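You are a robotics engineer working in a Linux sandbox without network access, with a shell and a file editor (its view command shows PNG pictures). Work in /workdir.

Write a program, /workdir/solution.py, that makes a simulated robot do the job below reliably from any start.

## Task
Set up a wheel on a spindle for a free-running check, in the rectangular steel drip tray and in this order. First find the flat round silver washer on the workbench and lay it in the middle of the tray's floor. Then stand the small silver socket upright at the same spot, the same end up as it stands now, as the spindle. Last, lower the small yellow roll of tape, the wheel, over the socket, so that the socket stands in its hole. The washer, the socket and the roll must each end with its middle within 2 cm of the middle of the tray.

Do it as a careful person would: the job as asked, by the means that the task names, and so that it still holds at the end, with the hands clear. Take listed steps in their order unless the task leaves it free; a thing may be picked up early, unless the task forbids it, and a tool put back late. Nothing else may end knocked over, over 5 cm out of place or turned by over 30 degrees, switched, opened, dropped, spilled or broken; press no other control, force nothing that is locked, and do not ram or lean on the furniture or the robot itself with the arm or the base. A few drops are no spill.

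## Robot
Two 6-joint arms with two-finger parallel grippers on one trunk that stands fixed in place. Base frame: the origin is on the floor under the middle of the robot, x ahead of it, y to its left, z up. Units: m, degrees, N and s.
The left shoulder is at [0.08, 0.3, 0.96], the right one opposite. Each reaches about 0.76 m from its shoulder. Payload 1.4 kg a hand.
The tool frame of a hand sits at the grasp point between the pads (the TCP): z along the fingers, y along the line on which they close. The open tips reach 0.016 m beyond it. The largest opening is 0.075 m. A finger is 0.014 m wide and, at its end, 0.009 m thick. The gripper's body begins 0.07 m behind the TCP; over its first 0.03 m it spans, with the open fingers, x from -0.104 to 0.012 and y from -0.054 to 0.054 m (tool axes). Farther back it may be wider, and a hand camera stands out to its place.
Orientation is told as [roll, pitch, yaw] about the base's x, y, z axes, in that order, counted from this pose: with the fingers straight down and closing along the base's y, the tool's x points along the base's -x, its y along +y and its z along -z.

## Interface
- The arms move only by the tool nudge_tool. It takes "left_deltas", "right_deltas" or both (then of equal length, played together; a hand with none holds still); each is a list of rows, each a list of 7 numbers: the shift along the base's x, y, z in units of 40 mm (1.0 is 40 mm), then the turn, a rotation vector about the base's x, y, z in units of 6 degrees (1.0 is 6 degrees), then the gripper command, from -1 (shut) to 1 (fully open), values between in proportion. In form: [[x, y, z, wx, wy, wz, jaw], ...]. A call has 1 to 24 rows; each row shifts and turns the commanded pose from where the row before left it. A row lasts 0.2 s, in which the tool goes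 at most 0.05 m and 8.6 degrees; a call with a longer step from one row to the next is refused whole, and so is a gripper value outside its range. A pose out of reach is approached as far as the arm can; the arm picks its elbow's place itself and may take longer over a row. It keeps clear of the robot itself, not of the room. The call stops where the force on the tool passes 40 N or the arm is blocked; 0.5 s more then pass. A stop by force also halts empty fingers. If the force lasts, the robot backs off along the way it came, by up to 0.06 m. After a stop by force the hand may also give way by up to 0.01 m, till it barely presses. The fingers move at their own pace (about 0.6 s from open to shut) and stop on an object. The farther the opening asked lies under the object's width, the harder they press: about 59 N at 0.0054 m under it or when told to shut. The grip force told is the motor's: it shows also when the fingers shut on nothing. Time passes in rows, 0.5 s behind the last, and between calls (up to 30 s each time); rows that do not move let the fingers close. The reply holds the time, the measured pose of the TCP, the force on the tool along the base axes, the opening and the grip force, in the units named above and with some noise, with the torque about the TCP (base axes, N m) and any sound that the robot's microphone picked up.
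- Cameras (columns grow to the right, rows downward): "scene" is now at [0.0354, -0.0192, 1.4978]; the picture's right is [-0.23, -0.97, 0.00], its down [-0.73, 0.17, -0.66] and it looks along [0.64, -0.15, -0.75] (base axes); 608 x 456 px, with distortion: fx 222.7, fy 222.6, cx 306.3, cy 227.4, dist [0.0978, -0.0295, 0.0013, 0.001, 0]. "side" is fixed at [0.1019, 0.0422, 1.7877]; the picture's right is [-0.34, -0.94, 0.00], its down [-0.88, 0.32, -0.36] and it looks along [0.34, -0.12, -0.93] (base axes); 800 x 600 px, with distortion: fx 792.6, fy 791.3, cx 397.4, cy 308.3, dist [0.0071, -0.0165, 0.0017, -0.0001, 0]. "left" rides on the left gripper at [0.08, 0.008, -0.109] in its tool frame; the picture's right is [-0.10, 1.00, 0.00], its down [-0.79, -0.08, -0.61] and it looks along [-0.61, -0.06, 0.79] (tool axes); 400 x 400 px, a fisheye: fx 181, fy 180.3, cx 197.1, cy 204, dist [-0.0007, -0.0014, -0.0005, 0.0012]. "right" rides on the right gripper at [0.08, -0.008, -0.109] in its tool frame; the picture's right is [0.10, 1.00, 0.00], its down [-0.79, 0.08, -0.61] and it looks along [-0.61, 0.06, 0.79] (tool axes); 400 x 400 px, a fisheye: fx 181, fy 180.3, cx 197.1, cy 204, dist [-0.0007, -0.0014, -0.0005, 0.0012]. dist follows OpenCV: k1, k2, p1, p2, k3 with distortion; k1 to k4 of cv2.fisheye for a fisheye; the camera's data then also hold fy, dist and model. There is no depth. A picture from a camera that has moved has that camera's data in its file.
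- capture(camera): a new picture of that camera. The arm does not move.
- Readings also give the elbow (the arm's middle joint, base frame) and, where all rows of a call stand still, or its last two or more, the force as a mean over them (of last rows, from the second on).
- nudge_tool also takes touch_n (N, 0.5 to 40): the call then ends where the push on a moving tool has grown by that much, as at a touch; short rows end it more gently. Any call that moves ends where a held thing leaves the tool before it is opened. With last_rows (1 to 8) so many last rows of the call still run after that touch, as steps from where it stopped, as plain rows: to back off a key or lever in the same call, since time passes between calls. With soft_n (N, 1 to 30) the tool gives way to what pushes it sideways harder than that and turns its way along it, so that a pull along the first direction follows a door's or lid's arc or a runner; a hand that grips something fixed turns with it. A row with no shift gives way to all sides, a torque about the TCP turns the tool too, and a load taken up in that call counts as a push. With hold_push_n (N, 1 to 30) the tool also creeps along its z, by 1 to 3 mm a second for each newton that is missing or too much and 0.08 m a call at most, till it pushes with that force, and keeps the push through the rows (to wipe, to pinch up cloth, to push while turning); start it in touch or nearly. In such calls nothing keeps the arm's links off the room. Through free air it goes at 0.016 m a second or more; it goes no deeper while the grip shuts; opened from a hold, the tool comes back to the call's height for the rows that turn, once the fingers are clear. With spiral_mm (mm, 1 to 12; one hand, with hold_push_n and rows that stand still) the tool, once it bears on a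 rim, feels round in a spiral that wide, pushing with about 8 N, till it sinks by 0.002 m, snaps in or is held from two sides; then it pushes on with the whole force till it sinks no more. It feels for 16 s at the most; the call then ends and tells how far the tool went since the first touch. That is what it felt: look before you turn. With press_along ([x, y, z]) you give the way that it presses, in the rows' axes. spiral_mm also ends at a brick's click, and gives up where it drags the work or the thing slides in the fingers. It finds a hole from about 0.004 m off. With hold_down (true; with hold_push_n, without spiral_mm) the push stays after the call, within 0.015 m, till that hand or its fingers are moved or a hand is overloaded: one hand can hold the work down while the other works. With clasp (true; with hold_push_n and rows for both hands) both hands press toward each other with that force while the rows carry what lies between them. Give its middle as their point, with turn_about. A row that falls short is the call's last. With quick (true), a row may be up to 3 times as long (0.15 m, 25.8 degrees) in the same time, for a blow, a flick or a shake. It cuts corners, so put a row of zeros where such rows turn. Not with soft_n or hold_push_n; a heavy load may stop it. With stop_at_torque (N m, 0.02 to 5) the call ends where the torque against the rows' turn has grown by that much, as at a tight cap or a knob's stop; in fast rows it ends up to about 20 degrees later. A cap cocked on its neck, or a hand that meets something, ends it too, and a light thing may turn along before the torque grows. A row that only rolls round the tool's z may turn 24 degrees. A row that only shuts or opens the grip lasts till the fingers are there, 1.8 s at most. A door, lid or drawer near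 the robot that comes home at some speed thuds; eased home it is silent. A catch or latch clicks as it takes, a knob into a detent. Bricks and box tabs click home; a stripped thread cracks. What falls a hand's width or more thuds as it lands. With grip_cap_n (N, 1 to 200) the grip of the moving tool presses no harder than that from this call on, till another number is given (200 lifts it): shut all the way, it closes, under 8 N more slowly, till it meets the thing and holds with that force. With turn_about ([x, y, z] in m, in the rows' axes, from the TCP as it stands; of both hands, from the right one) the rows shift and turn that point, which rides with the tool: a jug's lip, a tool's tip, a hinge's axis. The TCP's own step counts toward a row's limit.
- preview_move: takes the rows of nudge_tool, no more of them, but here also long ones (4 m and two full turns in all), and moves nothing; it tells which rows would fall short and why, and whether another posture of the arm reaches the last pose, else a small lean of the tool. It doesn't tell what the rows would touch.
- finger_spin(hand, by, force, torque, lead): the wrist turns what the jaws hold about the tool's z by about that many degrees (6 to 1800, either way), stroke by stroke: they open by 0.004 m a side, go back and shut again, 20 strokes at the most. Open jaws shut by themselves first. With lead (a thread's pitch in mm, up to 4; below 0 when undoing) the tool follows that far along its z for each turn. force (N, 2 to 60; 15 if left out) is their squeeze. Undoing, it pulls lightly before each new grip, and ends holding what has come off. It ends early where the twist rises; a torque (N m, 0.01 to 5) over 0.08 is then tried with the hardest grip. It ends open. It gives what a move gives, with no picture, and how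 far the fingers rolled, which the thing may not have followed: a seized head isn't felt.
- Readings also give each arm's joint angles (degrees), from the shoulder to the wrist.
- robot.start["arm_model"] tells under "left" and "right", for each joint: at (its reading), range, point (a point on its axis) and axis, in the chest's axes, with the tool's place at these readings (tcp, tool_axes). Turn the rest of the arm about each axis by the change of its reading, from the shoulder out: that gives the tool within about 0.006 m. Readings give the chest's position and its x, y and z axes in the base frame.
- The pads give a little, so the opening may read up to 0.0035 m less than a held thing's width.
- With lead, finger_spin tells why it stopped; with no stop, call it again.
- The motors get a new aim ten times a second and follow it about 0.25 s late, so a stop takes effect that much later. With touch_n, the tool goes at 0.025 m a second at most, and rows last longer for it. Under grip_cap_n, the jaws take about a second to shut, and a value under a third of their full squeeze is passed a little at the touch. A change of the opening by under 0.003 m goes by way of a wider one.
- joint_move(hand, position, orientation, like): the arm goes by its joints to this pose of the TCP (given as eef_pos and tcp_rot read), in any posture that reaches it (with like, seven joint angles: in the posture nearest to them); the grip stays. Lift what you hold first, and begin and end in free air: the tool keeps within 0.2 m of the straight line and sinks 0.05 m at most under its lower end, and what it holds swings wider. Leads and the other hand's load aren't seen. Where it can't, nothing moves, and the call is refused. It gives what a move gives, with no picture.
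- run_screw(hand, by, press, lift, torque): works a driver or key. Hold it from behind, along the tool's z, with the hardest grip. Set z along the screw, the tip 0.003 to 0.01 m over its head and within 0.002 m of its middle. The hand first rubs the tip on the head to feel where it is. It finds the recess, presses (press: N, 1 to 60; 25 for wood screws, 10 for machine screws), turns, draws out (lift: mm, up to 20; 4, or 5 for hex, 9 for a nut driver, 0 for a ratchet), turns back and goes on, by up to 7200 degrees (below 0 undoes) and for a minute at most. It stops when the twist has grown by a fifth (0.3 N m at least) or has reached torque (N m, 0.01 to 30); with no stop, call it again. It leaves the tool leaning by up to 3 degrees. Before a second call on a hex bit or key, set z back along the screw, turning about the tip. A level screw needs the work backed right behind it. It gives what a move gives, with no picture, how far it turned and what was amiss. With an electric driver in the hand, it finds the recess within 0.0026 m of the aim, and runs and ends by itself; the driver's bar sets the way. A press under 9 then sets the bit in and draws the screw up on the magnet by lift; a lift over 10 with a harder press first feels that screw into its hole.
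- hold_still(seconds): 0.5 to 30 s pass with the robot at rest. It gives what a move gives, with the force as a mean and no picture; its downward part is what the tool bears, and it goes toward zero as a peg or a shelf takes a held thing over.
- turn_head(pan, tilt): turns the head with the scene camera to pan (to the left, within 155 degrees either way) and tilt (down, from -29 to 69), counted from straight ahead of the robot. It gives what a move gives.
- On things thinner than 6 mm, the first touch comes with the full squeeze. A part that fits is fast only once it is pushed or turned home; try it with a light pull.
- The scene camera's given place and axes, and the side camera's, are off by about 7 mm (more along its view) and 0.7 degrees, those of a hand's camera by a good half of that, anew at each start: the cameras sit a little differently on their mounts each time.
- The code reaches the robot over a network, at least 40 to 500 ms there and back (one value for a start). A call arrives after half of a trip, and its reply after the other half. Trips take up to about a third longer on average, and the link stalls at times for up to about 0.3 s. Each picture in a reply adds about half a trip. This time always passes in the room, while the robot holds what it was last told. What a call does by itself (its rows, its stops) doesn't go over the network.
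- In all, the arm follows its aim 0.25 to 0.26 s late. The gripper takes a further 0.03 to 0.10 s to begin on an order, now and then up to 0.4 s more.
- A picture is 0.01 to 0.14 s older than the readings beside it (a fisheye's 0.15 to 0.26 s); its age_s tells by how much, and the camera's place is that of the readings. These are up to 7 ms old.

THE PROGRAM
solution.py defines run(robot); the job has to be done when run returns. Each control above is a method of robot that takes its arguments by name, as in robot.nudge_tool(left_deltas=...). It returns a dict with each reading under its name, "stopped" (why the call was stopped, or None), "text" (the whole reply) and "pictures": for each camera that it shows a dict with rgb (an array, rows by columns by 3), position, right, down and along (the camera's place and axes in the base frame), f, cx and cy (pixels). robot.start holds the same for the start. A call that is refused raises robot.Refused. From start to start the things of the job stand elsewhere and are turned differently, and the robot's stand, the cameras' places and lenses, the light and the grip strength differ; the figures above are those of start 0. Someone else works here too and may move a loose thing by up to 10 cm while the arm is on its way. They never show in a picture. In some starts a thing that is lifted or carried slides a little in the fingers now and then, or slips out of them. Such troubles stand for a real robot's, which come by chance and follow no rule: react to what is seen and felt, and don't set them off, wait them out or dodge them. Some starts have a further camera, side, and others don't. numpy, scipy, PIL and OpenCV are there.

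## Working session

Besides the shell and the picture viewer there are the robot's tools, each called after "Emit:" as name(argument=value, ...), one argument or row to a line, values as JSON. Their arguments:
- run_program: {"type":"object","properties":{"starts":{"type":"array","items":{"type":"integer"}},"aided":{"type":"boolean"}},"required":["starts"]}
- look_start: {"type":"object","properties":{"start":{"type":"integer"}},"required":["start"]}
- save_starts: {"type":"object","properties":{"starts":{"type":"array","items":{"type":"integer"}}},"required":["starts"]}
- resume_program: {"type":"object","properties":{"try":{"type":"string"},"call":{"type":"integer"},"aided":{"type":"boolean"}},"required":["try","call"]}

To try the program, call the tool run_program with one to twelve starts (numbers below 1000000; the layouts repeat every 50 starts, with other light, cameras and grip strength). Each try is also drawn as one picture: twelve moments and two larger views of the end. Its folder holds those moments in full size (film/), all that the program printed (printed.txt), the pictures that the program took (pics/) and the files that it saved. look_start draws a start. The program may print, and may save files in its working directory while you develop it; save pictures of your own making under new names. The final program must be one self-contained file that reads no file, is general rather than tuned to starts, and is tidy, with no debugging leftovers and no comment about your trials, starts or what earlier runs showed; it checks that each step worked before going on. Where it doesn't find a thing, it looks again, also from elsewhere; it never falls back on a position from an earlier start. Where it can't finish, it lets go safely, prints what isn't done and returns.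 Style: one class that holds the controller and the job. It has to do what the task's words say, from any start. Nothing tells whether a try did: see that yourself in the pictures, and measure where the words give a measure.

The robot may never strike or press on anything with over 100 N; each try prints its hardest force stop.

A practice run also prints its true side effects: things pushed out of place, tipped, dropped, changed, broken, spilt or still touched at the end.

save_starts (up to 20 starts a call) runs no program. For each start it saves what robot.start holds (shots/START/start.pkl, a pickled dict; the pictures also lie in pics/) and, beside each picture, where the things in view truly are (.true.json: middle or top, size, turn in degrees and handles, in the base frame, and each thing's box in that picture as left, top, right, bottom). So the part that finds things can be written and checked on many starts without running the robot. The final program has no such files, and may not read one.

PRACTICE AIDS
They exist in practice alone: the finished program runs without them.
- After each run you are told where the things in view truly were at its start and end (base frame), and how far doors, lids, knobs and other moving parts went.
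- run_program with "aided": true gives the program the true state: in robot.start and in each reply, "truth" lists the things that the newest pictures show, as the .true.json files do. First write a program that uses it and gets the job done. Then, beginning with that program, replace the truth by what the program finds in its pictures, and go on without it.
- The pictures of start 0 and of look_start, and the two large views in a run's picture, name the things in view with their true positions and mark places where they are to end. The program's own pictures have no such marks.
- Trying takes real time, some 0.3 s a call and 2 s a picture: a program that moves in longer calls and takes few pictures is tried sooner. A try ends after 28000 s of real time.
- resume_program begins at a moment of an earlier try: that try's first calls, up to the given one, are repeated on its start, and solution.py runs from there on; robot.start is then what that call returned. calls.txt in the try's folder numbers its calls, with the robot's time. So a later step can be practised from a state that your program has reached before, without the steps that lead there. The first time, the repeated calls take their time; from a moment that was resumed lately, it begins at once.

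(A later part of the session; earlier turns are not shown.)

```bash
            if below and self.sight(view, below[-1], 0.015) and not self.in_place(below[-1]):
                raise RuntimeError(f"the {below[-1]} has left its place")
            place = self.goal(name)
        clear = 0.016 + PARTS["socket"].height * ("socket" in below)
        for _ in range(3):
            self.move(hand, over(clear), axes)
            self.check_hold(self.look(hand))
            self.move(hand, over(clear), axes, 0.003)
            if not self.sink(hand, over(0), axes, 0.014) or miss()[2] > 0.01:
                raise RuntimeError(f"the {name} did not come down on its place")
            self.check_hold(self.look(hand), landed=True)
            if np.hypot(*miss()[:2]) < 0.004 or not route.into_tray:
                break
            clear = 0.01
            self.lift(hand, clear)
        else:
            raise RuntimeError(f"the {name} keeps coming down off its place")
        view = self.release()
        if "socket" in below and not self.sight(view, "socket", 0.008):
            self.parts["socket"].sure = False

    def release(self):
        """Open the fingers, lift them and see where the part is. Returns that view."""
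        name, hand = self.held.name, self.held.hand
        self.guess(name, self.held_pose()[0])
        self.held = None
        self.set_opening(hand, PARTS[name].opening)
        self.rise(hand)
        view = self.look(hand)
        if not self.sight(view, name, 0.015):
            del self.parts[name]
        return view

    # ---- the job

    def next_part(self):
        """The part to move now, and whether it is due in the tray. Later parts that are in the way go first."""
        due = next(name for name in PARTS if not self.in_place(name))
        in_the_way = [name for name in PARTS if due in earlier_parts(name) and name in self.parts
                      and level_distance(self.parts[name].middle, self.tray.centre) < PARTS[name].radius + 0.04]
        name = self.held.name if self.held else in_the_way[-1] if in_the_way else due
        return name, name == due and not in_the_way

    def work(self):
        """One round."""
        if self.held and not self.grip_is_full():
            self.release()
        if self.survey_due:
            return self.survey()
        name, into_tray = self.next_part()
        if not self.held and name not in self.parts:
            self.survey()
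            if name not in self.parts:
                self.guess(name, self.unsearched_place(name))
            if name not in self.parts:
                self.ruled_out[name].clear()
                raise RuntimeError(f"the {name} is not to be seen")
        route = self.route(name, into_tray)
        if self.held:
            self.put(route)
        elif self.arms[route.hand].corrected_at is None:
            self.level(route.hand)
        else:
            self.pick(name, route)

    def put_aside(self):
        if self.held and self.grip_is_full():
            self.put(self.route(self.held.name, False))

    def let_go(self):
        """Lower what is still held until it rests on something, and open the fingers."""
        if self.held:
            tcp, axes = self.pose(self.held.hand)
            self.sink(self.held.hand, self.on_ground(tcp) + 0.02 * UP, axes, 0.014)
            self.release()

    def attempt(self, action, *arguments):
        try:
            action(*arguments)
        except (RuntimeError, self.robot.Refused) as setback:
            print(f"Setback: {setback}.")

    def run(self):
        for _ in range(self.ROUNDS):
            if all(map(self.in_place, PARTS)):
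                break
            self.attempt(self.work)
        self.attempt(self.put_aside)
        self.attempt(self.let_go)
        for hand in SHOULDERS:
            self.attempt(self.park, hand)
        left = [name for name in PARTS if not self.in_place(name)]
        print(f"Not done. Not in place: {', '.join(left)}." if left else "The wheel is on its spindle.")


def run(robot):
    WheelJob(robot).run()
E
python3 - <<'E'
s=open('/workdir/s_vis.py').read()
s=s.replace('''def distance_to(cells)''','''def clutter(view, bench):
    """The map cells behind the bench's front edge that show something other than bare bench."""
    known = bench | (sample(view["usable"], map_pixels(view)) < 1)
    cells = ((np.cumsum(known, 0) > 0) & ~known).astype(np.uint8)
    return cv2.morphologyEx(cells, cv2.MORPH_OPEN, np.ones((8, 8))) > 0


def distance_to(cells)''')
open('/workdir/s_vis.py','w').write(s)
E
cat > dbg.py <<'E'


# ================= development layer =================
import pickle as _pk, traceback as _tb, copy as _cp
np.set_printoptions(precision=1,suppress=True,linewidth=220,sign=' ',floatmode='fixed')
_TN={'washer':'washer','socket':'socket','tape':'insulating tape'}
class _Rob:
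    def __init__(s,r): s.r=r; s.start=r.start; s.Refused=r.Refused; s.truth=None; s.shots=[]; s.job=None; s.n=0; s.last={}
    def __getattr__(s,k):
        f=getattr(s.r,k)
        def g(**a):
            s.n+=1; r=f(**a)
            if k=='capture':
                s.truth=r.get('truth')
                for t in s.truth or []: s.last[t['name']]=t
                s.shots.append(dict(cam=a['camera'],pic=r['pictures'][a['camera']],st={k:v for k,v in s.job.readings.items() if k not in('pictures','truth','arm_model')},truth=s.truth,call=s.n,tag=s.job.tag,before=s.job.snap()))
            elif 'sound' in r.get('text',''): print('   SOUND',[l for l in r['text'].split('\n') if 'sound' in l])
            return r
        return g
class Dbg(WheelJob):
    ROUNDS=26
    tag=''
    def snap(s): return _cp.deepcopy(dict(arms=s.arms,tray=s.tray,parts=s.parts,held=s.held,ruled_out=s.ruled_out))
    def say(s,*a): _log.append(' '.join(map(str,(f"[{s.robot.n:3d}]",)+a)))
    def terr(s,name,mid):
        t=[t for t in s.robot.truth or [] if t['name']==_TN[name]]; tr=s.robot.last.get('drip tray')
        if not t or tr is None or mid is None: return ''
        t=t[0]; a=np.radians(tr['yaw']); b=bearing(s.tray.rotation[:,0]); d=(b-a+np.pi/2)%np.pi-np.pi/2
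        p=yaw_matrix(d)@(np.array(t['centre'])-[*tr.get('top',tr.get('centre'))[:2],.85])+s.tray.centre
        return f"err {(mid-p)*1e3} tilt {t.get('tilt')}"
    def survey(s):
        s.tag='survey'; super().survey(); s.say('survey tray',s.tray.centre*1e3,np.degrees(bearing(s.tray.rotation[:,0])).round(1))
        for n,p in s.parts.items():
            if not p.sure: s.say('   ',n,p.middle*1e3,s.terr(n,p.middle))
    def look(s,h,touching=False):
        b=s.arms[h].bias[2]; _last['track_tray']=None
        v=super().look(h,touching); a=s.arms[h]; s.robot.shots[-1]['after']=s.snap(); s.robot.shots[-1]['doubt']=v['doubt']; f=_last.get('track_tray')
        s.say(f'#{len(s.robot.shots)-1}',h[0],s.pose(h)[0]*1e3,'b',a.bias*1e3,'tw',np.degrees(rotvec_of(a.twist)),f'w {s.width(h)*1e3:.1f}',f'tray {f.support:.2f} {f.shown:.2f}' if f else '',f'TOUCH {(a.bias[2]-b)*1e3:.1f}' if touching else ''); return v
    def sight(s,v,n,within):
        _q.clear(); r=super().sight(v,n,within); p=s.parts[n]
        s.say(f'    {n} r{within} q',' '.join(f'{x:.2f}' for x in _q),'' if r else 'NONE',p.middle*1e3,f'LYING {np.degrees(bearing(p.up)):.0f}' if is_lying(p.up) else '',s.terr(n,p.middle)); return r
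    def check_hold(s,v,landed=False):
        super().check_hold(v,landed); f=_last['fit_part']
        s.say(f'    held q {f.quality:.2f} off',s.held.offset[::2]*1e3,s.terr(s.held.name,s.held_pose()[0]))
    def route(s,n,t):
        r=super().route(n,t)
        hl=lambda A:'-' if A is None else f'{np.degrees(bearing(np.cross(A[:,1],UP))):.0f}/{np.degrees(np.arctan2(-A[2,0],-A[2,2])):.0f}'
        s.say(f'route {n} {r.hand} cost {r.cost:.1f} head/lean {hl(r.pick_axes)} {hl(r.put_axes)}','tray' if r.into_tray else f'RELAY {r.place*1e3}'); return r
    def step(s,h,t,A):
        p=s.pose(h)[0]; super().step(h,t,A); q,Q=s.pose(h)
        _steps.append((s.robot.n,h,t-p,q-t,rotvec_of(Q@A.T),s.readings[h+'_contact_force'],s.tag))
    def sink(s,h,t,A,b):
        k=len(_steps); r=super().sink(h,t,A,b); s.say(f'  sink {r} at',(s.pose(h)[0]-t)*1e3,'short',np.array([x[3][2] for x in _steps[k:]])*1e3); return r
    def play(s,h,rows,**o):
        b=s.reading(h)
        try: super().play(h,rows,**o)
        finally: _plays.append((s.robot.n,h,np.array(rows),b,s.reading(h),s.readings[h+'_contact_force'],s.readings[h+'_torque'],s.readings['stopped'],s.tag))
    def set_opening(s,h,o,q=200):
        super().set_opening(h,o,q)
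        if q<200: s.say(f'  shut: w {s.width(h)*1e3:.1f} F {s.readings[h+"_gripper_force"]}')
    def pick(s,n,*a): s.tag='pick '+n; super().pick(n,*a)
    def put(s,*a): s.tag='put '+s.held.name; super().put(*a)
    def level(s,h): s.tag='level'; super().level(h)
_log=[]; _print=print; _said=[]
def print(*a):
    t=' '.join(map(str,a)); _log.append(t)
    if _said.count(t)<2: _print(t)
    _said.append(t)
_last={}; _steps=[]; _plays=[]; _q=[]
def _wrap(n):
    f=globals()[n]
    def g(*a,**k):
        _last[n]=f(*a,**k)
        if n=='fit_part': _q.append(_last[n].quality)
        return _last[n]
    globals()[n]=g
for _n in('track_tray','fit_part'): _wrap(_n)
def run(robot):
    r=_Rob(robot); j=Dbg(r); r.job=j
    try: j.run()
    except Exception: print(_tb.format_exc())
    finally: open('log.txt','w').write('\n'.join(_log)); _pk.dump(dict(shots=r.shots,steps=_steps,plays=_plays),open('shots.pkl','wb'))
E
sh mk.sh
cat > ov.py <<'E'
# ov.py scale run ids... : full pictures with the believed tray / parts drawn in
import sys,cv2,copy,numpy as np
from types import SimpleNamespace as NS
from sv import shots
import sol as S
def job_of(s,key='after'):
    j=S.WheelJob.__new__(S.WheelJob); st=copy.deepcopy(s.get(key) or s['before'])
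    if 'spots' in st:
        st['parts']={n:NS(middle=p+S.PARTS[n].height/2*S.UP,up=S.UP,sure=True) for n,p in st.pop('spots').items() if p is not None}
        st['ruled_out']={n:[] for n in S.PARTS}
    j.__dict__.update(st); j.readings=s['st']
    if j.held and not hasattr(j.held,'up'):
        j.held.up=S.UP@j.pose(j.held.hand)[1]; j.held.offset=j.held.offset+j.held.up*S.PARTS[j.held.name].height/2; j.parts.pop(j.held.name)
    return j
def dots(im,uv,k,col):
    for p in uv: cv2.circle(im,tuple(np.round(((p+.5)*k-.5)*8).astype(int).clip(-1e5,1e5).astype(int).tolist()),8,col,-1,cv2.LINE_AA,3)
def part_px(v,n,m,up):
    F=S.frame(up,v['position']-m); return S.project(v,S.part_outline(n,(v['position']-m)@F)['points']@F.T+m)
def drawn(s,k,key='after'):
    j=job_of(s,key); v=S.make_view(s['pic'])
    im=cv2.resize(s['pic']['rgb'],None,fx=k,fy=k,interpolation=cv2.INTER_CUBIC)
    if s['cam'] in j.arms:
        v=j.hand_view(s['cam'],v); t=j.tray
        o=S.tray_outline((v['position']-t.centre)@t.rotation); P=o['points']@t.rotation.T+t.centre
        dots(im,S.project(v,P[o['weight']==1]),k,(255,0,0))
        for n,p in j.parts.items(): dots(im,part_px(v,n,p.middle,p.up)[::3],k,(0,255,0))
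        if j.held: dots(im,part_px(v,j.held.name,*j.held_pose())[::3],k,(0,200,255))
    return im
if __name__=='__main__':
    k=float(sys.argv[1]); ims=[]
    for a in sys.argv[2:]:
        if '_' in a: r=a; sh=shots(r)['shots']; continue
        im=drawn(sh[int(a)],k); cv2.putText(im,f"{r} {a} {sh[int(a)]['tag']}",(3,14),0,0.5,(255,255,0),1); ims.append(im)
    n=min(len(ims),int(1650/ims[0].shape[1]))
    while len(ims)%n: ims.append(ims[0]*0)
    cv2.imwrite('v/a.png',np.vstack([np.hstack(ims[i:i+n]) for i in range(0,len(ims),n)])[...,::-1])
E
cat > bm.py <<'E'
import sys,glob,pickle; from ov import *
class R:
    def __init__(s,p): s.p=p
    def turn_head(s,**k): pass
    def capture(s,camera): return dict(pictures=dict(scene=s.p))
_c=S.clutter; last={}
def cl(v,b): last['v']=v; return _c(v,b)
S.clutter=cl
def surveyed(s):
    j=job_of(s,'before'); j.robot=R(s['pic']); j.park=lambda h:None; j.parts={}; j.held=None
    j.ruled_out={n:[] for n in S.PARTS}; j.tray=None; j.surveys=0; j.survey(); j.scene=last['v']; return j
def surveys():
    seen={}
    for r in sorted(glob.glob('runs/*/shots.pkl')):
        k=r.split('/')[1]
        if int(k[:3])>=8 and k.split('start')[1] not in seen:
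            seen[k.split('start')[1]]=(k,pickle.load(open(r,'rb'))['shots'][0])
    return list(seen.values())
def picture(j,k):
    top=S.sample(j.scene['rgb'],S.map_pixels(j.scene)).astype(float)
    top[j.bench]*=[.7,1,.7]; top[j.room==0]*=[1,.6,.6]
    im=cv2.resize(top.astype(np.uint8)[::-1,::-1],None,fx=1.9,fy=1.9)
    for n,p in j.parts.items():
        p=p.middle; cv2.circle(im,(int((S.MAP_Y[-1]-p[1])/S.CELL*1.9+1),int((S.MAP_X[-1]-p[0])/S.CELL*1.9+1)),14,(0,0,255),1)
    cv2.putText(im,k,(3,14),0,0.5,(255,255,0),1); return im
if __name__=='__main__':
  ims=[picture(surveyed(s),k) for k,s in surveys()[int(sys.argv[1]):int(sys.argv[2])]]
  while len(ims)%3: ims.append(ims[0]*0)
  cv2.imwrite('v/a.png',np.vstack([np.hstack(ims[i:i+3]) for i in range(0,len(ims),3)])[...,::-1])
E
time python3 bm.py 0 12
```

```text
real	0m42.120s
user	0m38.938s
sys	0m4.526s
```

View /workdir/v/a.png

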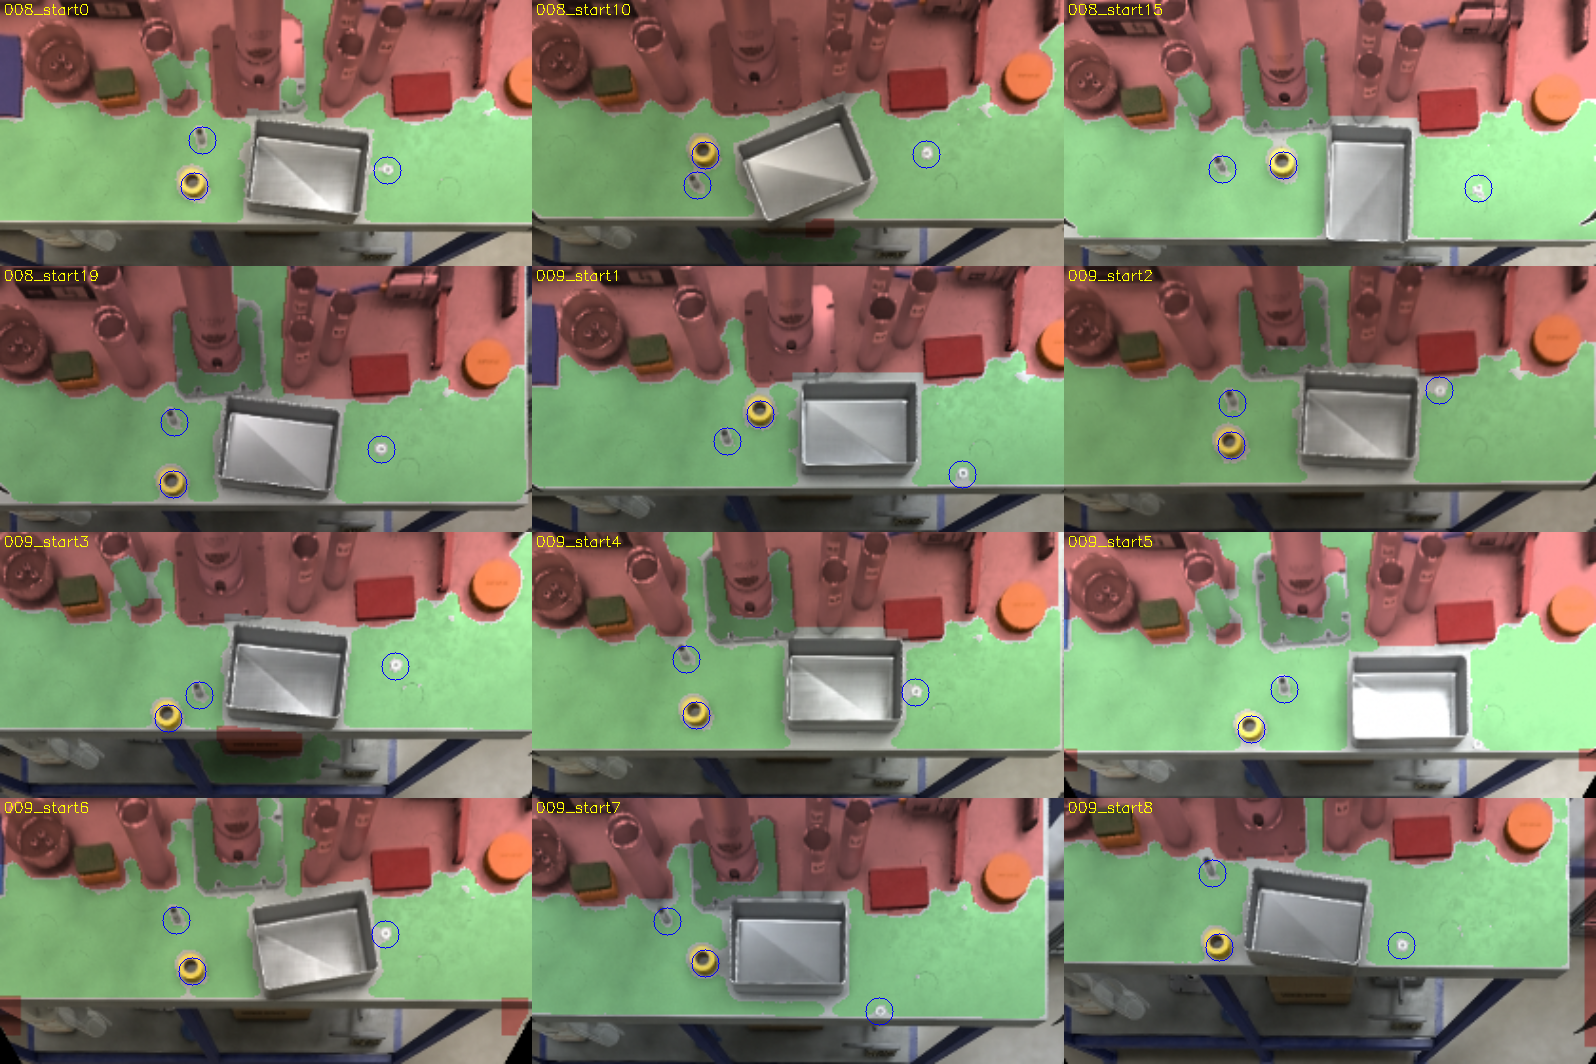

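```bash
cd /workdir && wc -l s_geo.py s_vis.py s_job.py dbg.py && cat s_geo.py && cat s_vis.py
```

```text
  156 s_geo.py
  347 s_vis.py
  574 s_job.py
   82 dbg.py
 1159 total
"""Stacks a washer, a socket and a roll of tape in the middle of the drip tray.

The scene camera gives a rough map of the bench. The hand cameras then measure each part, and
the tray serves them as a landmark that corrects the arms' readings. A part's pose is its
`middle` and the direction `up` of its own top. Lengths are in metres and angles in radians.
"""
from types import SimpleNamespace

import cv2
import numpy as np
from scipy.spatial.transform import Rotation

UP = np.array([0.0, 0.0, 1.0])

# The work. Parts are listed in the order in which they go into the tray. Each is taken with the
# fingers `opening` apart, pinched `grip` over its middle to within `aim` and with `squeeze`
# newtons, and set down with a tilt of about `slant` at most, within `leeway` of its place.
PARTS = {
    "washer": SimpleNamespace(radius=0.012, bore=0.0065, height=0.0025, opening=0.038, grip=0.001, aim=0.002,
                              squeeze=10, slant=0.25, leeway=0.012),
    "socket": SimpleNamespace(radius=0.009, bore=0.0062, height=0.028, opening=0.038, grip=-0.005, aim=0.004,
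                              squeeze=30, slant=0.07, leeway=0.007),
    "tape": SimpleNamespace(radius=0.031, bore=0.0175, height=0.019, opening=0.075, grip=-0.0035, aim=0.004,
                            squeeze=30, slant=0.05, leeway=0.008),
}
SOCKET_WAIST = (-0.008, -0.002)
TRAY_HALF, TRAY_CORNER, TRAY_HEIGHT, TRAY_FLOOR = np.array([0.14, 0.10]), 0.015, 0.05, 0.004
BENCH_Z, HOVER, CLUTTER_HEIGHT = 0.85, 0.075, 0.125
CELL = 0.005
MAP_X, MAP_Y = np.arange(0.25, 0.95, CELL), np.arange(-0.7, 0.7, CELL)

# The robot. Shapes are in the tool frame, with a finger's y counted from its pad.
SHOULDERS = {"left": np.array([0.06, 0.3, 0.96]), "right": np.array([0.06, -0.3, 0.96])}
UPPER_ARM, FOREARM, WRIST, ELBOW_STRAIGHT = 0.264, 0.2523, 0.074, 0.24
JOINT_FRICTION = np.radians([0.14, 0.7, 0.45, 0.33, 0.15, 0.1])
FINGERS_DOWN = np.diag([-1.0, 1.0, -1.0])
FULL_OPENING, PINCH = 0.075, np.array([0.004, 0, 0.015])
FINGER_END = np.array([(0.007, 0, 0.016), (-0.007, 0, 0.016)])
FINGER_EDGES = [[(0.0025, 0, 0.0158), (-0.0165, 0, 0.0038)], [(0.0055, 0.0035, 0.0133), (0.0055, 0.0072, -0.0082)],
                [(0.0045, 0.001, 0.0168), (0.0045, 0.002, 0.0168)]]
FINGER_HULLS = [[(0.0045, 0, 0.017), (0.0045, 0.003, 0.017), (0.0055, 0.0072, -0.008), (-0.0165, 0, 0.0038), (-0.05, 0, -0.03)],
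                [(0.0055, 0.0072, -0.008), (0.0055, 0.026, -0.055), (0.0055, 0.022, -0.07), (-0.09, 0, -0.07), (-0.05, 0, -0.03)]]
BODY_HULL = [(x, y, z) for x in (0.012, -0.1) for y in (-0.048, 0.048) for z in (-0.067, -0.09)]
FINGER_BALLS = [(0, 0.004, 0.009, 0.008), (0, 0.005, -0.008, 0.008), (-0.003, 0.009, -0.03, 0.01), (-0.005, 0.015, -0.052, 0.012),
                (-0.02, 0.004, -0.006, 0.006), (-0.04, 0.005, -0.028, 0.007), (-0.065, 0.006, -0.052, 0.008)]
BODY_BALLS = [(x, y, -0.085, 0.018) for x in (-0.004, -0.046, -0.088) for y in (-0.04, 0, 0.04)] + [(-0.044, 0, -0.14, 0.04)]
CAMERA_BALLS = [(0.02, 0, -0.112, 0.011), (0.04, 0, -0.112, 0.011), (0.06, 0, -0.112, 0.011), (0.087, 0, -0.118, 0.021)]
LEANS, SWIVELS = np.radians(np.arange(-28, 57, 4)), np.radians(np.arange(-110, 111, 10))
HEAD_POSES = [(0, 55), (-20, 50), (20, 50)]


# ---------------------------------------------------------------- geometry

def turn(rotvec):
    return Rotation.from_rotvec(np.reshape(rotvec, (-1, 3))).as_matrix().reshape(np.shape(rotvec) + (3,))


def rotvec_of(matrix):
    return Rotation.from_matrix(matrix).as_rotvec()


def yaw_matrix(angle):
    return turn(np.asarray(angle, float)[..., None] * UP)


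def bearing(v):
    return np.arctan2(v[..., 1], v[..., 0])


def level_distance(a, b):
    return np.linalg.norm((a - b)[..., :2], axis=-1)


def unit(v):
    return v / (np.linalg.norm(v, axis=-1, keepdims=True) + 1e-12)


def dot(a, b):
    return (a * b).sum(-1)


def grid(*axes):
    return np.stack(np.meshgrid(*axes, indexing="ij"), -1).reshape(-1, len(axes))


def ring(radius, height, count, first=0, last=360):
    """Points on a level circle, or on its arc between two angles in degrees."""
    angles = np.radians(first + (np.arange(count) + 0.5) * (last - first) / count)
    return np.c_[radius * np.cos(angles), radius * np.sin(angles), np.full(count, height)]


def disc(centre, radius, step=0.0015):
    """Points that fill a level circle."""
    offsets = np.arange(-radius, radius + step, step)
    points = centre + grid(offsets, offsets, [0])
    return points[level_distance(points, centre) <= radius]


def frame(up, toward):
    """Axes whose z is `up` and whose x points as nearly as it can along `toward`."""
    x = unit(toward - dot(toward, up)[..., None] * up)
    return np.stack([x, np.cross(up, x), up + 0 * x], -1)


def tool_axes(heading, lean):
    """Fingers that close along a level line and point forward of straight down by `lean`."""
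    return yaw_matrix(heading) @ turn(np.asarray(lean)[..., None] * [0, -1, 0]) @ FINGERS_DOWN


def grip_position(name, middle, axes):
    """Where the TCP is when the fingers hold a part whose middle is here."""
    return middle + PARTS[name].grip * UP - axes @ PINCH


def half_height(name, up):
    """How far a part reaches above and below its middle."""
    return abs(up[2]) * PARTS[name].height / 2 + np.hypot(*up[:2]) * PARTS[name].radius


def is_lying(up):
    return up[2] < 0.5


def earlier_parts(name):
    return list(PARTS)[:list(PARTS).index(name)]


def arm_joints(hand, tcp, axes):
    """The six joint angles for a tool pose, and the distance from shoulder to wrist."""
    x, y, z = np.moveaxis(axes, -1, 0)
    cross_point = tcp - 0.1664 * z - 0.044 * x - SHOULDERS[hand]
    outward = unit(cross_point * [1, 1, 0])
    sideways = np.cross(UP, outward)
    link = unit(z - dot(z, sideways)[..., None] * sideways)
    wrist = cross_point - WRIST * link
    ahead, above = dot(wrist, outward) - 0.02, wrist[..., 2]
    stretch = np.hypot(ahead, above)
    bend = np.arccos(np.clip((stretch ** 2 - UPPER_ARM ** 2 - FOREARM ** 2) / (2 * UPPER_ARM * FOREARM), -0.999, 0.999))
    shoulder = np.arctan2(ahead, above) - np.arctan2(FOREARM * np.sin(bend), UPPER_ARM + FOREARM * np.cos(bend))
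    elbow = bend + ELBOW_STRAIGHT
    pitch = np.arctan2(-link[..., 2], dot(link, outward)) + np.pi / 2 - shoulder - elbow
    hinge = np.cross(link, sideways)
    roll = np.arctan2(dot(hinge, y), -dot(hinge, x))
    return np.stack([bearing(cross_point), shoulder, elbow, pitch, np.arcsin(dot(z, sideways)), roll], -1), stretch


def hand_balls(opening):
    """Balls (x, y, z, radius) that cover the hand, those of its camera last."""
    fingers = [(x, side * (opening / 2 + y), z, r) for side in (-1, 1) for x, y, z, r in FINGER_BALLS]
    return np.array(fingers + BODY_BALLS + CAMERA_BALLS)


def map_value(layer, points):
    rows = np.clip(np.round((points[..., 0] - MAP_X[0]) / CELL).astype(int), 0, len(MAP_X) - 1)
    cols = np.clip(np.round((points[..., 1] - MAP_Y[0]) / CELL).astype(int), 0, len(MAP_Y) - 1)
    return layer[rows, cols]


# ---------------------------------------------------------------- pictures

def make_view(picture):
    """A picture with its camera's pose, its grey and yellow channels and a mask of usable pixels."""
    rgb = picture["rgb"].astype(np.float32)
    warm = np.minimum(rgb[..., 0], rgb[..., 1])
    rows, cols = warm.shape
    usable = np.zeros((rows, cols), np.float32)
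    if picture["model"] == "fisheye":
        cv2.circle(usable, (cols // 2, rows // 2 + 1), cols // 2 - 7, 1, -1)
    else:
        usable[2:-2, 2:-2] = 1
    return dict(picture, position=np.array(picture["position"], float), usable=usable,
                axes=np.array([picture[key] for key in ("right", "down", "along")]),
                grey=cv2.cvtColor(rgb, cv2.COLOR_RGB2GRAY), yellow=255 * (warm - rgb[..., 2]) / (warm + 30))


def project(view, points):
    """Pixel positions of points."""
    q = (points - view["position"]) @ view["axes"].T
    x, y, z, k = q[..., 0], q[..., 1], q[..., 2], view["dist"]
    if view["model"] == "fisheye":
        r = np.hypot(x, y) + 1e-9
        t = np.arctan2(r, z)
        s = t * t
        gain = t * (1 + s * (k[0] + s * (k[1] + s * (k[2] + s * k[3])))) / r
        u, v = x * gain, y * gain
    else:
        z = np.maximum(z, 1e-3)
        x, y = x / z, y / z
        s = np.minimum(x * x + y * y, 3.0)
        gain = 1 + s * (k[0] + s * (k[1] + s * k[4]))
        u = x * gain + 2 * k[2] * x * y + k[3] * (s + 2 * x * x)
        v = y * gain + 2 * k[3] * x * y + k[2] * (s + 2 * y * y)
    return np.stack([view["f"] * u + view["cx"], view["fy"] * v + view["cy"]], -1)


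def sample(image, pixels):
    """Bilinear samples of an image at a two-dimensional array of pixels; zero outside it."""
    return cv2.remap(image, pixels.astype(np.float32), None, cv2.INTER_LINEAR)


def silhouette(view, corners):
    """The pixels that a convex body covers."""
    edges = np.linspace(corners[:, None], corners[None], 6).reshape(-1, 3)
    mask = np.zeros(view["grey"].shape, np.float32)
    return cv2.fillConvexPoly(mask, cv2.convexHull(np.round(project(view, edges)).astype(np.int32)), 1)


def hide(view, bodies):
    """The same view without the pixels that these convex bodies cover."""
    return dict(view, usable=np.prod([view["usable"]] + [1 - silhouette(view, body) for body in bodies], 0))


def hand_bodies(tcp, axes, opening):
    fingers = [[(x, side * (opening / 2 + y), z) for x, y, z in hull] for side in (-1, 1) for hull in FINGER_HULLS]
    return [np.array(hull) @ axes.T + tcp for hull in fingers + [BODY_HULL]]


def part_body(name, middle, up, margin):
    part = PARTS[name]
    ends = np.vstack([ring(part.radius + margin, side * part.height / 2, 16) for side in (-1, 1)])
    return ends @ frame(up, np.cross(up, [1, 1, 1])).T + middle


def tray_body(tray, margin=0.005):
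    return grid([-1, 1], [-1, 1], [0, 1]) * [*(TRAY_HALF + margin), TRAY_HEIGHT] @ tray.rotation.T + tray.centre


# ---------------------------------------------------------------- outlines and their fit

def curve(points, along, out, sign=0, weight=1.0):
    """Edge samples: `sign` says whether the picture mostly gets brighter (1) or darker (-1) toward `out`."""
    n = len(points)
    return dict(points=points, along=np.broadcast_to(along, (n, 3)), out=np.broadcast_to(out, (n, 3)),
                sign=np.full(n, sign), weight=np.full(n, weight))


def joined(curves):
    return {key: np.concatenate([c[key] for c in curves]) for key in curves[0]}


def arc(radius, height, count, first=0, last=360, weight=1.0):
    out = ring(1, 0, count, first, last)
    return curve(radius * out + height * UP, np.cross(UP, out), out, 0, weight)


def tray_outline(eye, spacing=0.01):
    """The rim, and the foot of each inner wall that an eye (in the tray's frame) sees."""
    curves = []
    for out in ring(1, 0, 4, -45, 315):
        along = np.cross(UP, out)
        reach, span = abs(out[:2]) @ TRAY_HALF, abs(along[:2]) @ TRAY_HALF - TRAY_CORNER
        line = np.linspace(-span, span, int(2 * span / spacing) + 1)[:, None] * along
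        inset, inward = (0.0015, -1) if eye @ out < reach else (0, 1)
        curves.append(curve(line + (reach - inset) * out + TRAY_HEIGHT * UP, along, -inward * out, 1))
        foot = line + (reach - 0.004) * out + 0.008 * UP
        at_rim = foot + (eye - foot) * (TRAY_HEIGHT - 0.008) / max(eye[2] - 0.008, 1e-3)
        seen = (np.abs(at_rim[:, :2]) < TRAY_HALF - 0.01).all(1)
        curves.append(curve(foot[seen], along, out + UP, -1, 0.15))
    return joined(curves)


def part_outline(name, eye):
    """The edges of a hollow cylinder that an eye (in the part's frame) sees."""
    part = PARTS[name]
    toward = np.degrees(bearing(eye))
    half = np.degrees(np.arccos(min(part.radius / np.hypot(*eye[:2]), 1)))
    curves = []
    for end in (-part.height / 2, part.height / 2):
        face_seen = eye[2] / end > 1
        curves.append(arc(part.radius, end, 14, toward - half, toward + half, 0.35 if face_seen else 1.0))
        if face_seen:
            curves += [arc(part.radius, end, 14, toward + half, toward + 360 - half), arc(part.bore, end, 18)]
    count = round(3 * part.height / part.radius)
    heights = ((np.arange(count)[:, None] + 0.5) / count - 0.5) * part.height * UP
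    return joined(curves + [curve(part.radius * out + heights, UP, out) for out in ring(1, 0, 2, toward - 2 * half, toward + 2 * half)])


def finger_outline(opening):
    """The silhouette of both fingertips as the hand's camera sees it, in the tool frame."""
    curves = []
    for side in (-1, 1):
        for ends, out, count, weight in zip(FINGER_EDGES, ([0, -side, 0], [0, side, 0], UP), (14, 14, 2), (1.0, 1.0, 3.0)):
            a, b = (np.array([x, side * (opening / 2 + y), z]) for x, y, z in ends)
            curves.append(curve(np.linspace(a, b, count), unit(b - a), np.array(out, float), 1, weight))
    return joined(curves)


def edge_field(view, blur, channel="grey", faint=3.0):
    """Edge direction per pixel as a doubled-angle vector, of length near 1 on a clear edge."""
    image = cv2.GaussianBlur(view[channel], (0, 0), 0.7)
    gx, gy = (cv2.Sobel(image, cv2.CV_32F, i, 1 - i, scale=0.125) for i in (1, 0))
    field = np.dstack([gx * gx - gy * gy, 2 * gx * gy]) * (view["usable"] / (gx * gx + gy * gy + faint ** 2))[..., None]
    return cv2.GaussianBlur(field, (0, 0), blur)


def outline_scores(view, field, outline, centres, rotations):
    """How well an outline lies on the picture's edges, for each of many poses."""
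    scores = []
    for i in range(0, len(centres), 4000):
        turned = np.swapaxes(rotations[i:i + 4000], 1, 2)
        points = outline["points"] @ turned + centres[i:i + 4000, None]
        pixels = project(view, points)
        t = unit(project(view, points + 1e-3 * outline["along"] @ turned) - pixels)
        f = sample(field, pixels)
        agree = f[..., 0] * (t[..., 1] ** 2 - t[..., 0] ** 2) - f[..., 1] * 2 * t[..., 0] * t[..., 1]
        scores.append(agree @ outline["weight"] / outline["weight"].sum())
    return np.concatenate(scores)


def match_edges(view, channel, outline, centre, rotation, reach):
    """For each outline sample the best edge within `reach` pixels: its pixel, normal, strength and visibility."""
    points = outline["points"] @ rotation.T + centre
    pixels = project(view, points)
    along = unit(project(view, points + 1e-3 * outline["along"] @ rotation.T) - pixels)
    normal = along[:, ::-1] * [1, -1]
    outward = project(view, points + 1e-3 * outline["out"] @ rotation.T) - pixels
    normal *= np.where(dot(normal, outward) < 0, -1, 1)[:, None]
    steps = np.arange(-reach - 1, reach + 1.01, 0.25)
    line = pixels[:, None] + steps[:, None] * normal[:, None]
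    profile = sum(sample(view[channel], line + k * along[:, None]) for k in (-1, 0, 1)) / 3
    slope, steps = (profile[:, 6:] - profile[:, :-6]) / 1.5, steps[3:-3]
    sign = outline["sign"][:, None]
    slope = np.where(sign * slope < 0, 0.3, 1.0) * np.abs(slope)
    mid = slope[:, 1:-1]
    peaks = np.where((mid >= slope[:, :-2]) & (mid > slope[:, 2:]), np.maximum(mid, 0), 0)
    best = (np.sqrt(peaks) * np.exp(-0.5 * (steps[1:-1] / reach) ** 2)).argmax(1)
    rows = np.arange(len(best))
    before, peak, after = (slope[rows, best + k] for k in (0, 1, 2))
    offset = steps[best + 1] + 0.125 * np.clip((after - before) / (2 * peak - before - after + 1e-6), -1, 1)
    seen = sample(view["usable"], line).min(1) > 0.5
    return pixels + offset[:, None] * normal, normal, peaks[rows, best] * seen, seen


def fit_pose(view, outline_for, centre, rotation, spread, reaches, channel="grey", start=np.zeros(6), pivot=None, faint=4.0):
    """Refine a rigid pose on the picture's edges. `spread` is the prior's deviation in shift (3) and turn (3)."""
    pivot = centre if pivot is None else pivot
    prior = np.diag(np.asarray(spread, float) ** -2.0)
    change = np.array(start, float)

    def posed(x):
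        return pivot + turn(x[3:]) @ (centre - pivot) + x[:3], turn(x[3:]) @ rotation

    def misses(x):
        c, r = posed(x)
        return dot(project(view, outline["points"] @ r.T + c) - found, normal)

    for reach in reaches:
        at, turned = posed(change)
        outline = outline_for((view["position"] - at) @ turned)
        found, normal, strength, seen = match_edges(view, channel, outline, at, turned, reach)
        trust = outline["weight"] * strength ** 2 / (strength ** 2 + faint ** 2)
        miss = misses(change)
        jacobian = np.stack([(misses(change + 1e-5 * e) - miss) / 1e-5 for e in np.eye(6)], 1)
        step = np.zeros(6)
        for _ in range(4):
            w = trust / (1 + ((miss + jacobian @ step) / (0.35 * reach)) ** 2) ** 2
            step = -np.linalg.solve(jacobian.T @ (w[:, None] * jacobian) + prior, jacobian.T @ (w * miss) + prior @ change)
        change = change + step
    hits = trust @ np.exp(-0.5 * (misses(change) / 0.6) ** 2)
    visible = outline["weight"] @ seen
    at, turned = posed(change)
    return SimpleNamespace(centre=at, rotation=turned, change=change, merit=hits - 0.5 * change @ prior @ change,
                           support=hits / max(visible, 1e-6), shown=visible / outline["weight"].sum())


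def best_apart(scores, places, count, apart):
    """Indices of the best scores, no two of whose places lie nearer than `apart`."""
    scores, chosen = scores.copy(), []
    while len(chosen) < count and len(scores) and scores.max() > -1:
        chosen.append(scores.argmax())
        scores[np.linalg.norm(places - places[chosen[-1]], axis=1) < apart] = -1
    return chosen


def search_tray(view):
    """The best fit of the tray anywhere on the bench."""
    poses = grid(np.arange(0.3, 0.76, 0.012), np.arange(-0.45, 0.45, 0.012), np.radians(np.arange(0, 180, 6)))
    centres = np.c_[poses[:, :2], np.full(len(poses), BENCH_Z)]
    outline = tray_outline(UP, 0.025)
    rim = {key: value[outline["weight"] == 1] for key, value in outline.items()}
    scores = outline_scores(view, edge_field(view, 1.8, faint=8), rim, centres, yaw_matrix(poses[:, 2]))
    spread = [0.02, 0.02, 0.008, 0.012, 0.012, 0.1]
    starts = [(centres[i], yaw_matrix(poses[i, 2])) for i in best_apart(scores, poses * [1, 1, 0.15], 8, 0.02)]
    for reaches in ((4, 3, 2, 2, 1.5, 1.5), (3, 2, 1.5, 1.5)):
        best = max((fit_pose(view, tray_outline, *start, spread, reaches) for start in starts), key=lambda fit: fit.merit)
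        near = best.centre * [1, 1, 0] + grid([-0.005, 0, 0.005], [-0.005, 0, 0.005], [BENCH_Z])
        starts = [(centre, yaw_matrix(bearing(best.rotation[:, 0]))) for centre in near]
    return best


def track_tray(view, tray, tcp, spread):
    """The tray's pose in the view of a hand whose own pose is off by about `spread`."""
    draws = np.random.default_rng(0).normal(size=(6000, 6)) * spread
    turns = turn(draws[:, 3:])
    outline = tray_outline((view["position"] - tray.centre) @ tray.rotation, 0.02)
    scores = outline_scores(view, edge_field(view, 2.5, faint=8), outline,
                            tcp + turns @ (tray.centre - tcp) + draws[:, :3], turns @ tray.rotation)
    starts = [np.zeros(6), *draws[np.argsort(-scores)[:8]]]
    fits = [fit_pose(view, tray_outline, tray.centre, tray.rotation, spread, (8, 6, 4, 3, 2, 2, 1.5), start=start, pivot=tcp)
            for start in starts]
    return max(fits, key=lambda fit: fit.merit)


def fit_fingers(view, opening):
    """Where the fingers appear, against where they should, in a view given in the tool frame."""
    outline = finger_outline(opening)
    ray = unit(PINCH - view["position"])
    across = np.arange(-0.012, 0.0121, 0.001)
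    shifts = grid(across, across, np.arange(-0.006, 0.0061, 0.003)) @ np.array([[0, 1, 0], np.cross(ray, [0, 1, 0]), ray])
    points, shade = outline["points"] + shifts[:, None], np.log(view["grey"] + 10)
    outside, inside = (sample(shade, project(view, points + gap * outline["out"])) for gap in (0.002, -0.002))
    best = shifts[(np.minimum(outside - inside, 0.6) @ outline["weight"]).argmax()]
    return fit_pose(view, lambda eye: outline, np.zeros(3), np.eye(3), [0.004] * 3 + [1e-5] * 3, (3, 2, 1.5, 1.5),
                    start=[*best, 0, 0, 0], faint=10)


def fit_part(view, name, middles, ups, wobble):
    """The best fit of a part's outline, begun from the most promising of these middles and directions."""
    channel, blur, reaches = ("yellow", 1.5, (3, 2, 1.5, 1.5)) if name == "tape" else ("grey", 0.6, (1.5, 1.5, 1, 1))
    field, eyes = edge_field(view, blur, channel), view["position"] - middles
    scores = np.array([outline_scores(view, field, part_outline(name, np.array([0.15, 0, eyes.mean(0) @ up])), middles,
                                      frame(up, eyes)) for up in ups])
    fits = []
    for i in best_apart(scores.max(0), middles, 5, 0.004):
        fits.append(fit_pose(view, lambda eye: part_outline(name, eye), middles[i], frame(ups[scores[:, i].argmax()], eyes[i]),
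                             [0.006] * 3 + wobble, reaches, channel, faint=3))
        fits[-1].quality = (scores[:, i].max() + fits[-1].support) / 2
    return max(fits, key=lambda fit: fit.quality)


def on_ray(view, fit, planes):
    """The point on the line of sight to a fit that best suits its apparent size and these (normal, point, doubt) planes."""
    ray = fit.centre - view["position"]
    planes = [(unit(ray), fit.centre, 0.15 * ray @ ray), *planes]
    slopes = np.array([normal @ ray / doubt for normal, _, doubt in planes])
    misses = np.array([normal @ (point - fit.centre) / doubt for normal, point, doubt in planes])
    return fit.centre + ray * (slopes @ misses) / (slopes @ slopes)


def socket_top(view, fit):
    """The level direction of a lying socket's top, which is the end farther from the groove of its waist."""
    axes = frame(fit.rotation[:, 2], view["position"] - fit.centre)
    roughness = []
    for way in (1, -1):
        skin = np.array([ring(PARTS["socket"].radius, way * z, 15, -65, 65) for z in np.linspace(*SOCKET_WAIST, 9)])
        roughness.append(np.abs(np.diff(sample(view["grey"], project(view, skin @ axes.T + fit.centre)), axis=0)).mean())
    return unit(axes[:, 2] * [1, 1, 0]) * (1 if roughness[0] > roughness[1] else -1)


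# ---------------------------------------------------------------- the bench from afar

def shade_pattern(name):
    """Points on and around a part that faces along x, and how light each looks from the head."""
    part = PARTS[name]
    r, h = part.radius, part.height
    if name == "socket":
        side = np.vstack([ring(r, z, 2, -50, 50) for z in (0.005, 0.01, 0.015, 0.02)])
        zones = [(ring(0.003, h, 6), -1), (side, -0.45)]
    else:
        zones = [(ring((r + part.bore) / 2, h, 14), 1), (ring(part.bore / 4, h, 4), 0)]
    for gap in (0.006, 0.012):
        zones += [(ring(r + gap, 0, 5, -90, 90), 0), (ring(r + gap, h, 5, 90, 270), 0), (ring(r + gap, h / 2, 2), 0)]
    return np.vstack([points for points, _ in zones]), np.concatenate([np.full(len(points), shade) for points, shade in zones])


def shade_scores(view, name, places):
    """The correlation of the picture with the light and dark of a part that stands on each of these places."""
    points, shades = shade_pattern(name)
    channel, noise = ("yellow", 15) if name == "tape" else ("grey", 3)
    image, scores = cv2.GaussianBlur(view[channel], (0, 0), 0.4), []
    for some in np.array_split(places, len(places) // 8000 + 1):
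        seen = sample(image, project(view, points @ np.swapaxes(frame(UP, view["position"] - some), 1, 2) + some[:, None]))
        seen -= seen.mean(1, keepdims=True)
        scores.append(seen @ unit(shades - shades.mean()) / np.sqrt(dot(seen, seen) + len(shades) * noise ** 2))
    return np.concatenate(scores)


def map_pixels(view):
    return project(view, grid(MAP_X, MAP_Y, [BENCH_Z]).reshape(len(MAP_X), len(MAP_Y), 3))


def bare_bench(view, tray):
    """The map cells that show bare bench: the wide, smooth patches that reach the tray."""
    pixels = map_pixels(view)
    shade = np.log(cv2.medianBlur(view["rgb"], 3).astype(np.float32) + 20)
    contrast = cv2.morphologyEx(shade, cv2.MORPH_GRADIENT, np.ones((3, 3))).max(2)
    behind_tray = sample(silhouette(view, tray_body(tray)), pixels)
    smooth = (sample(contrast, pixels) < 0.08) & (behind_tray == 0) & (sample(view["usable"], pixels) > 0)
    smooth = cv2.morphologyEx(smooth.astype(np.uint8), cv2.MORPH_OPEN, cv2.getStructuringElement(cv2.MORPH_ELLIPSE, (7, 7)))
    count, patches = cv2.connectedComponents(smooth, connectivity=4)
    beside_tray = cv2.dilate(behind_tray, np.ones((1, 21))) > 0
    return np.isin(patches, [k for k in range(1, count) if (patches[beside_tray] == k).any() and (patches == k).sum() > 600])


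def clutter(view, bench):
    """The map cells behind the bench's front edge that show something other than bare bench."""
    known = bench | (sample(view["usable"], map_pixels(view)) < 1)
    cells = ((np.cumsum(known, 0) > 0) & ~known).astype(np.uint8)
    return cv2.morphologyEx(cells, cv2.MORPH_OPEN, np.ones((8, 8))) > 0


def distance_to(cells):
    return CELL * cv2.distanceTransform((~cells).astype(np.uint8), cv2.DIST_L2, 5)
```

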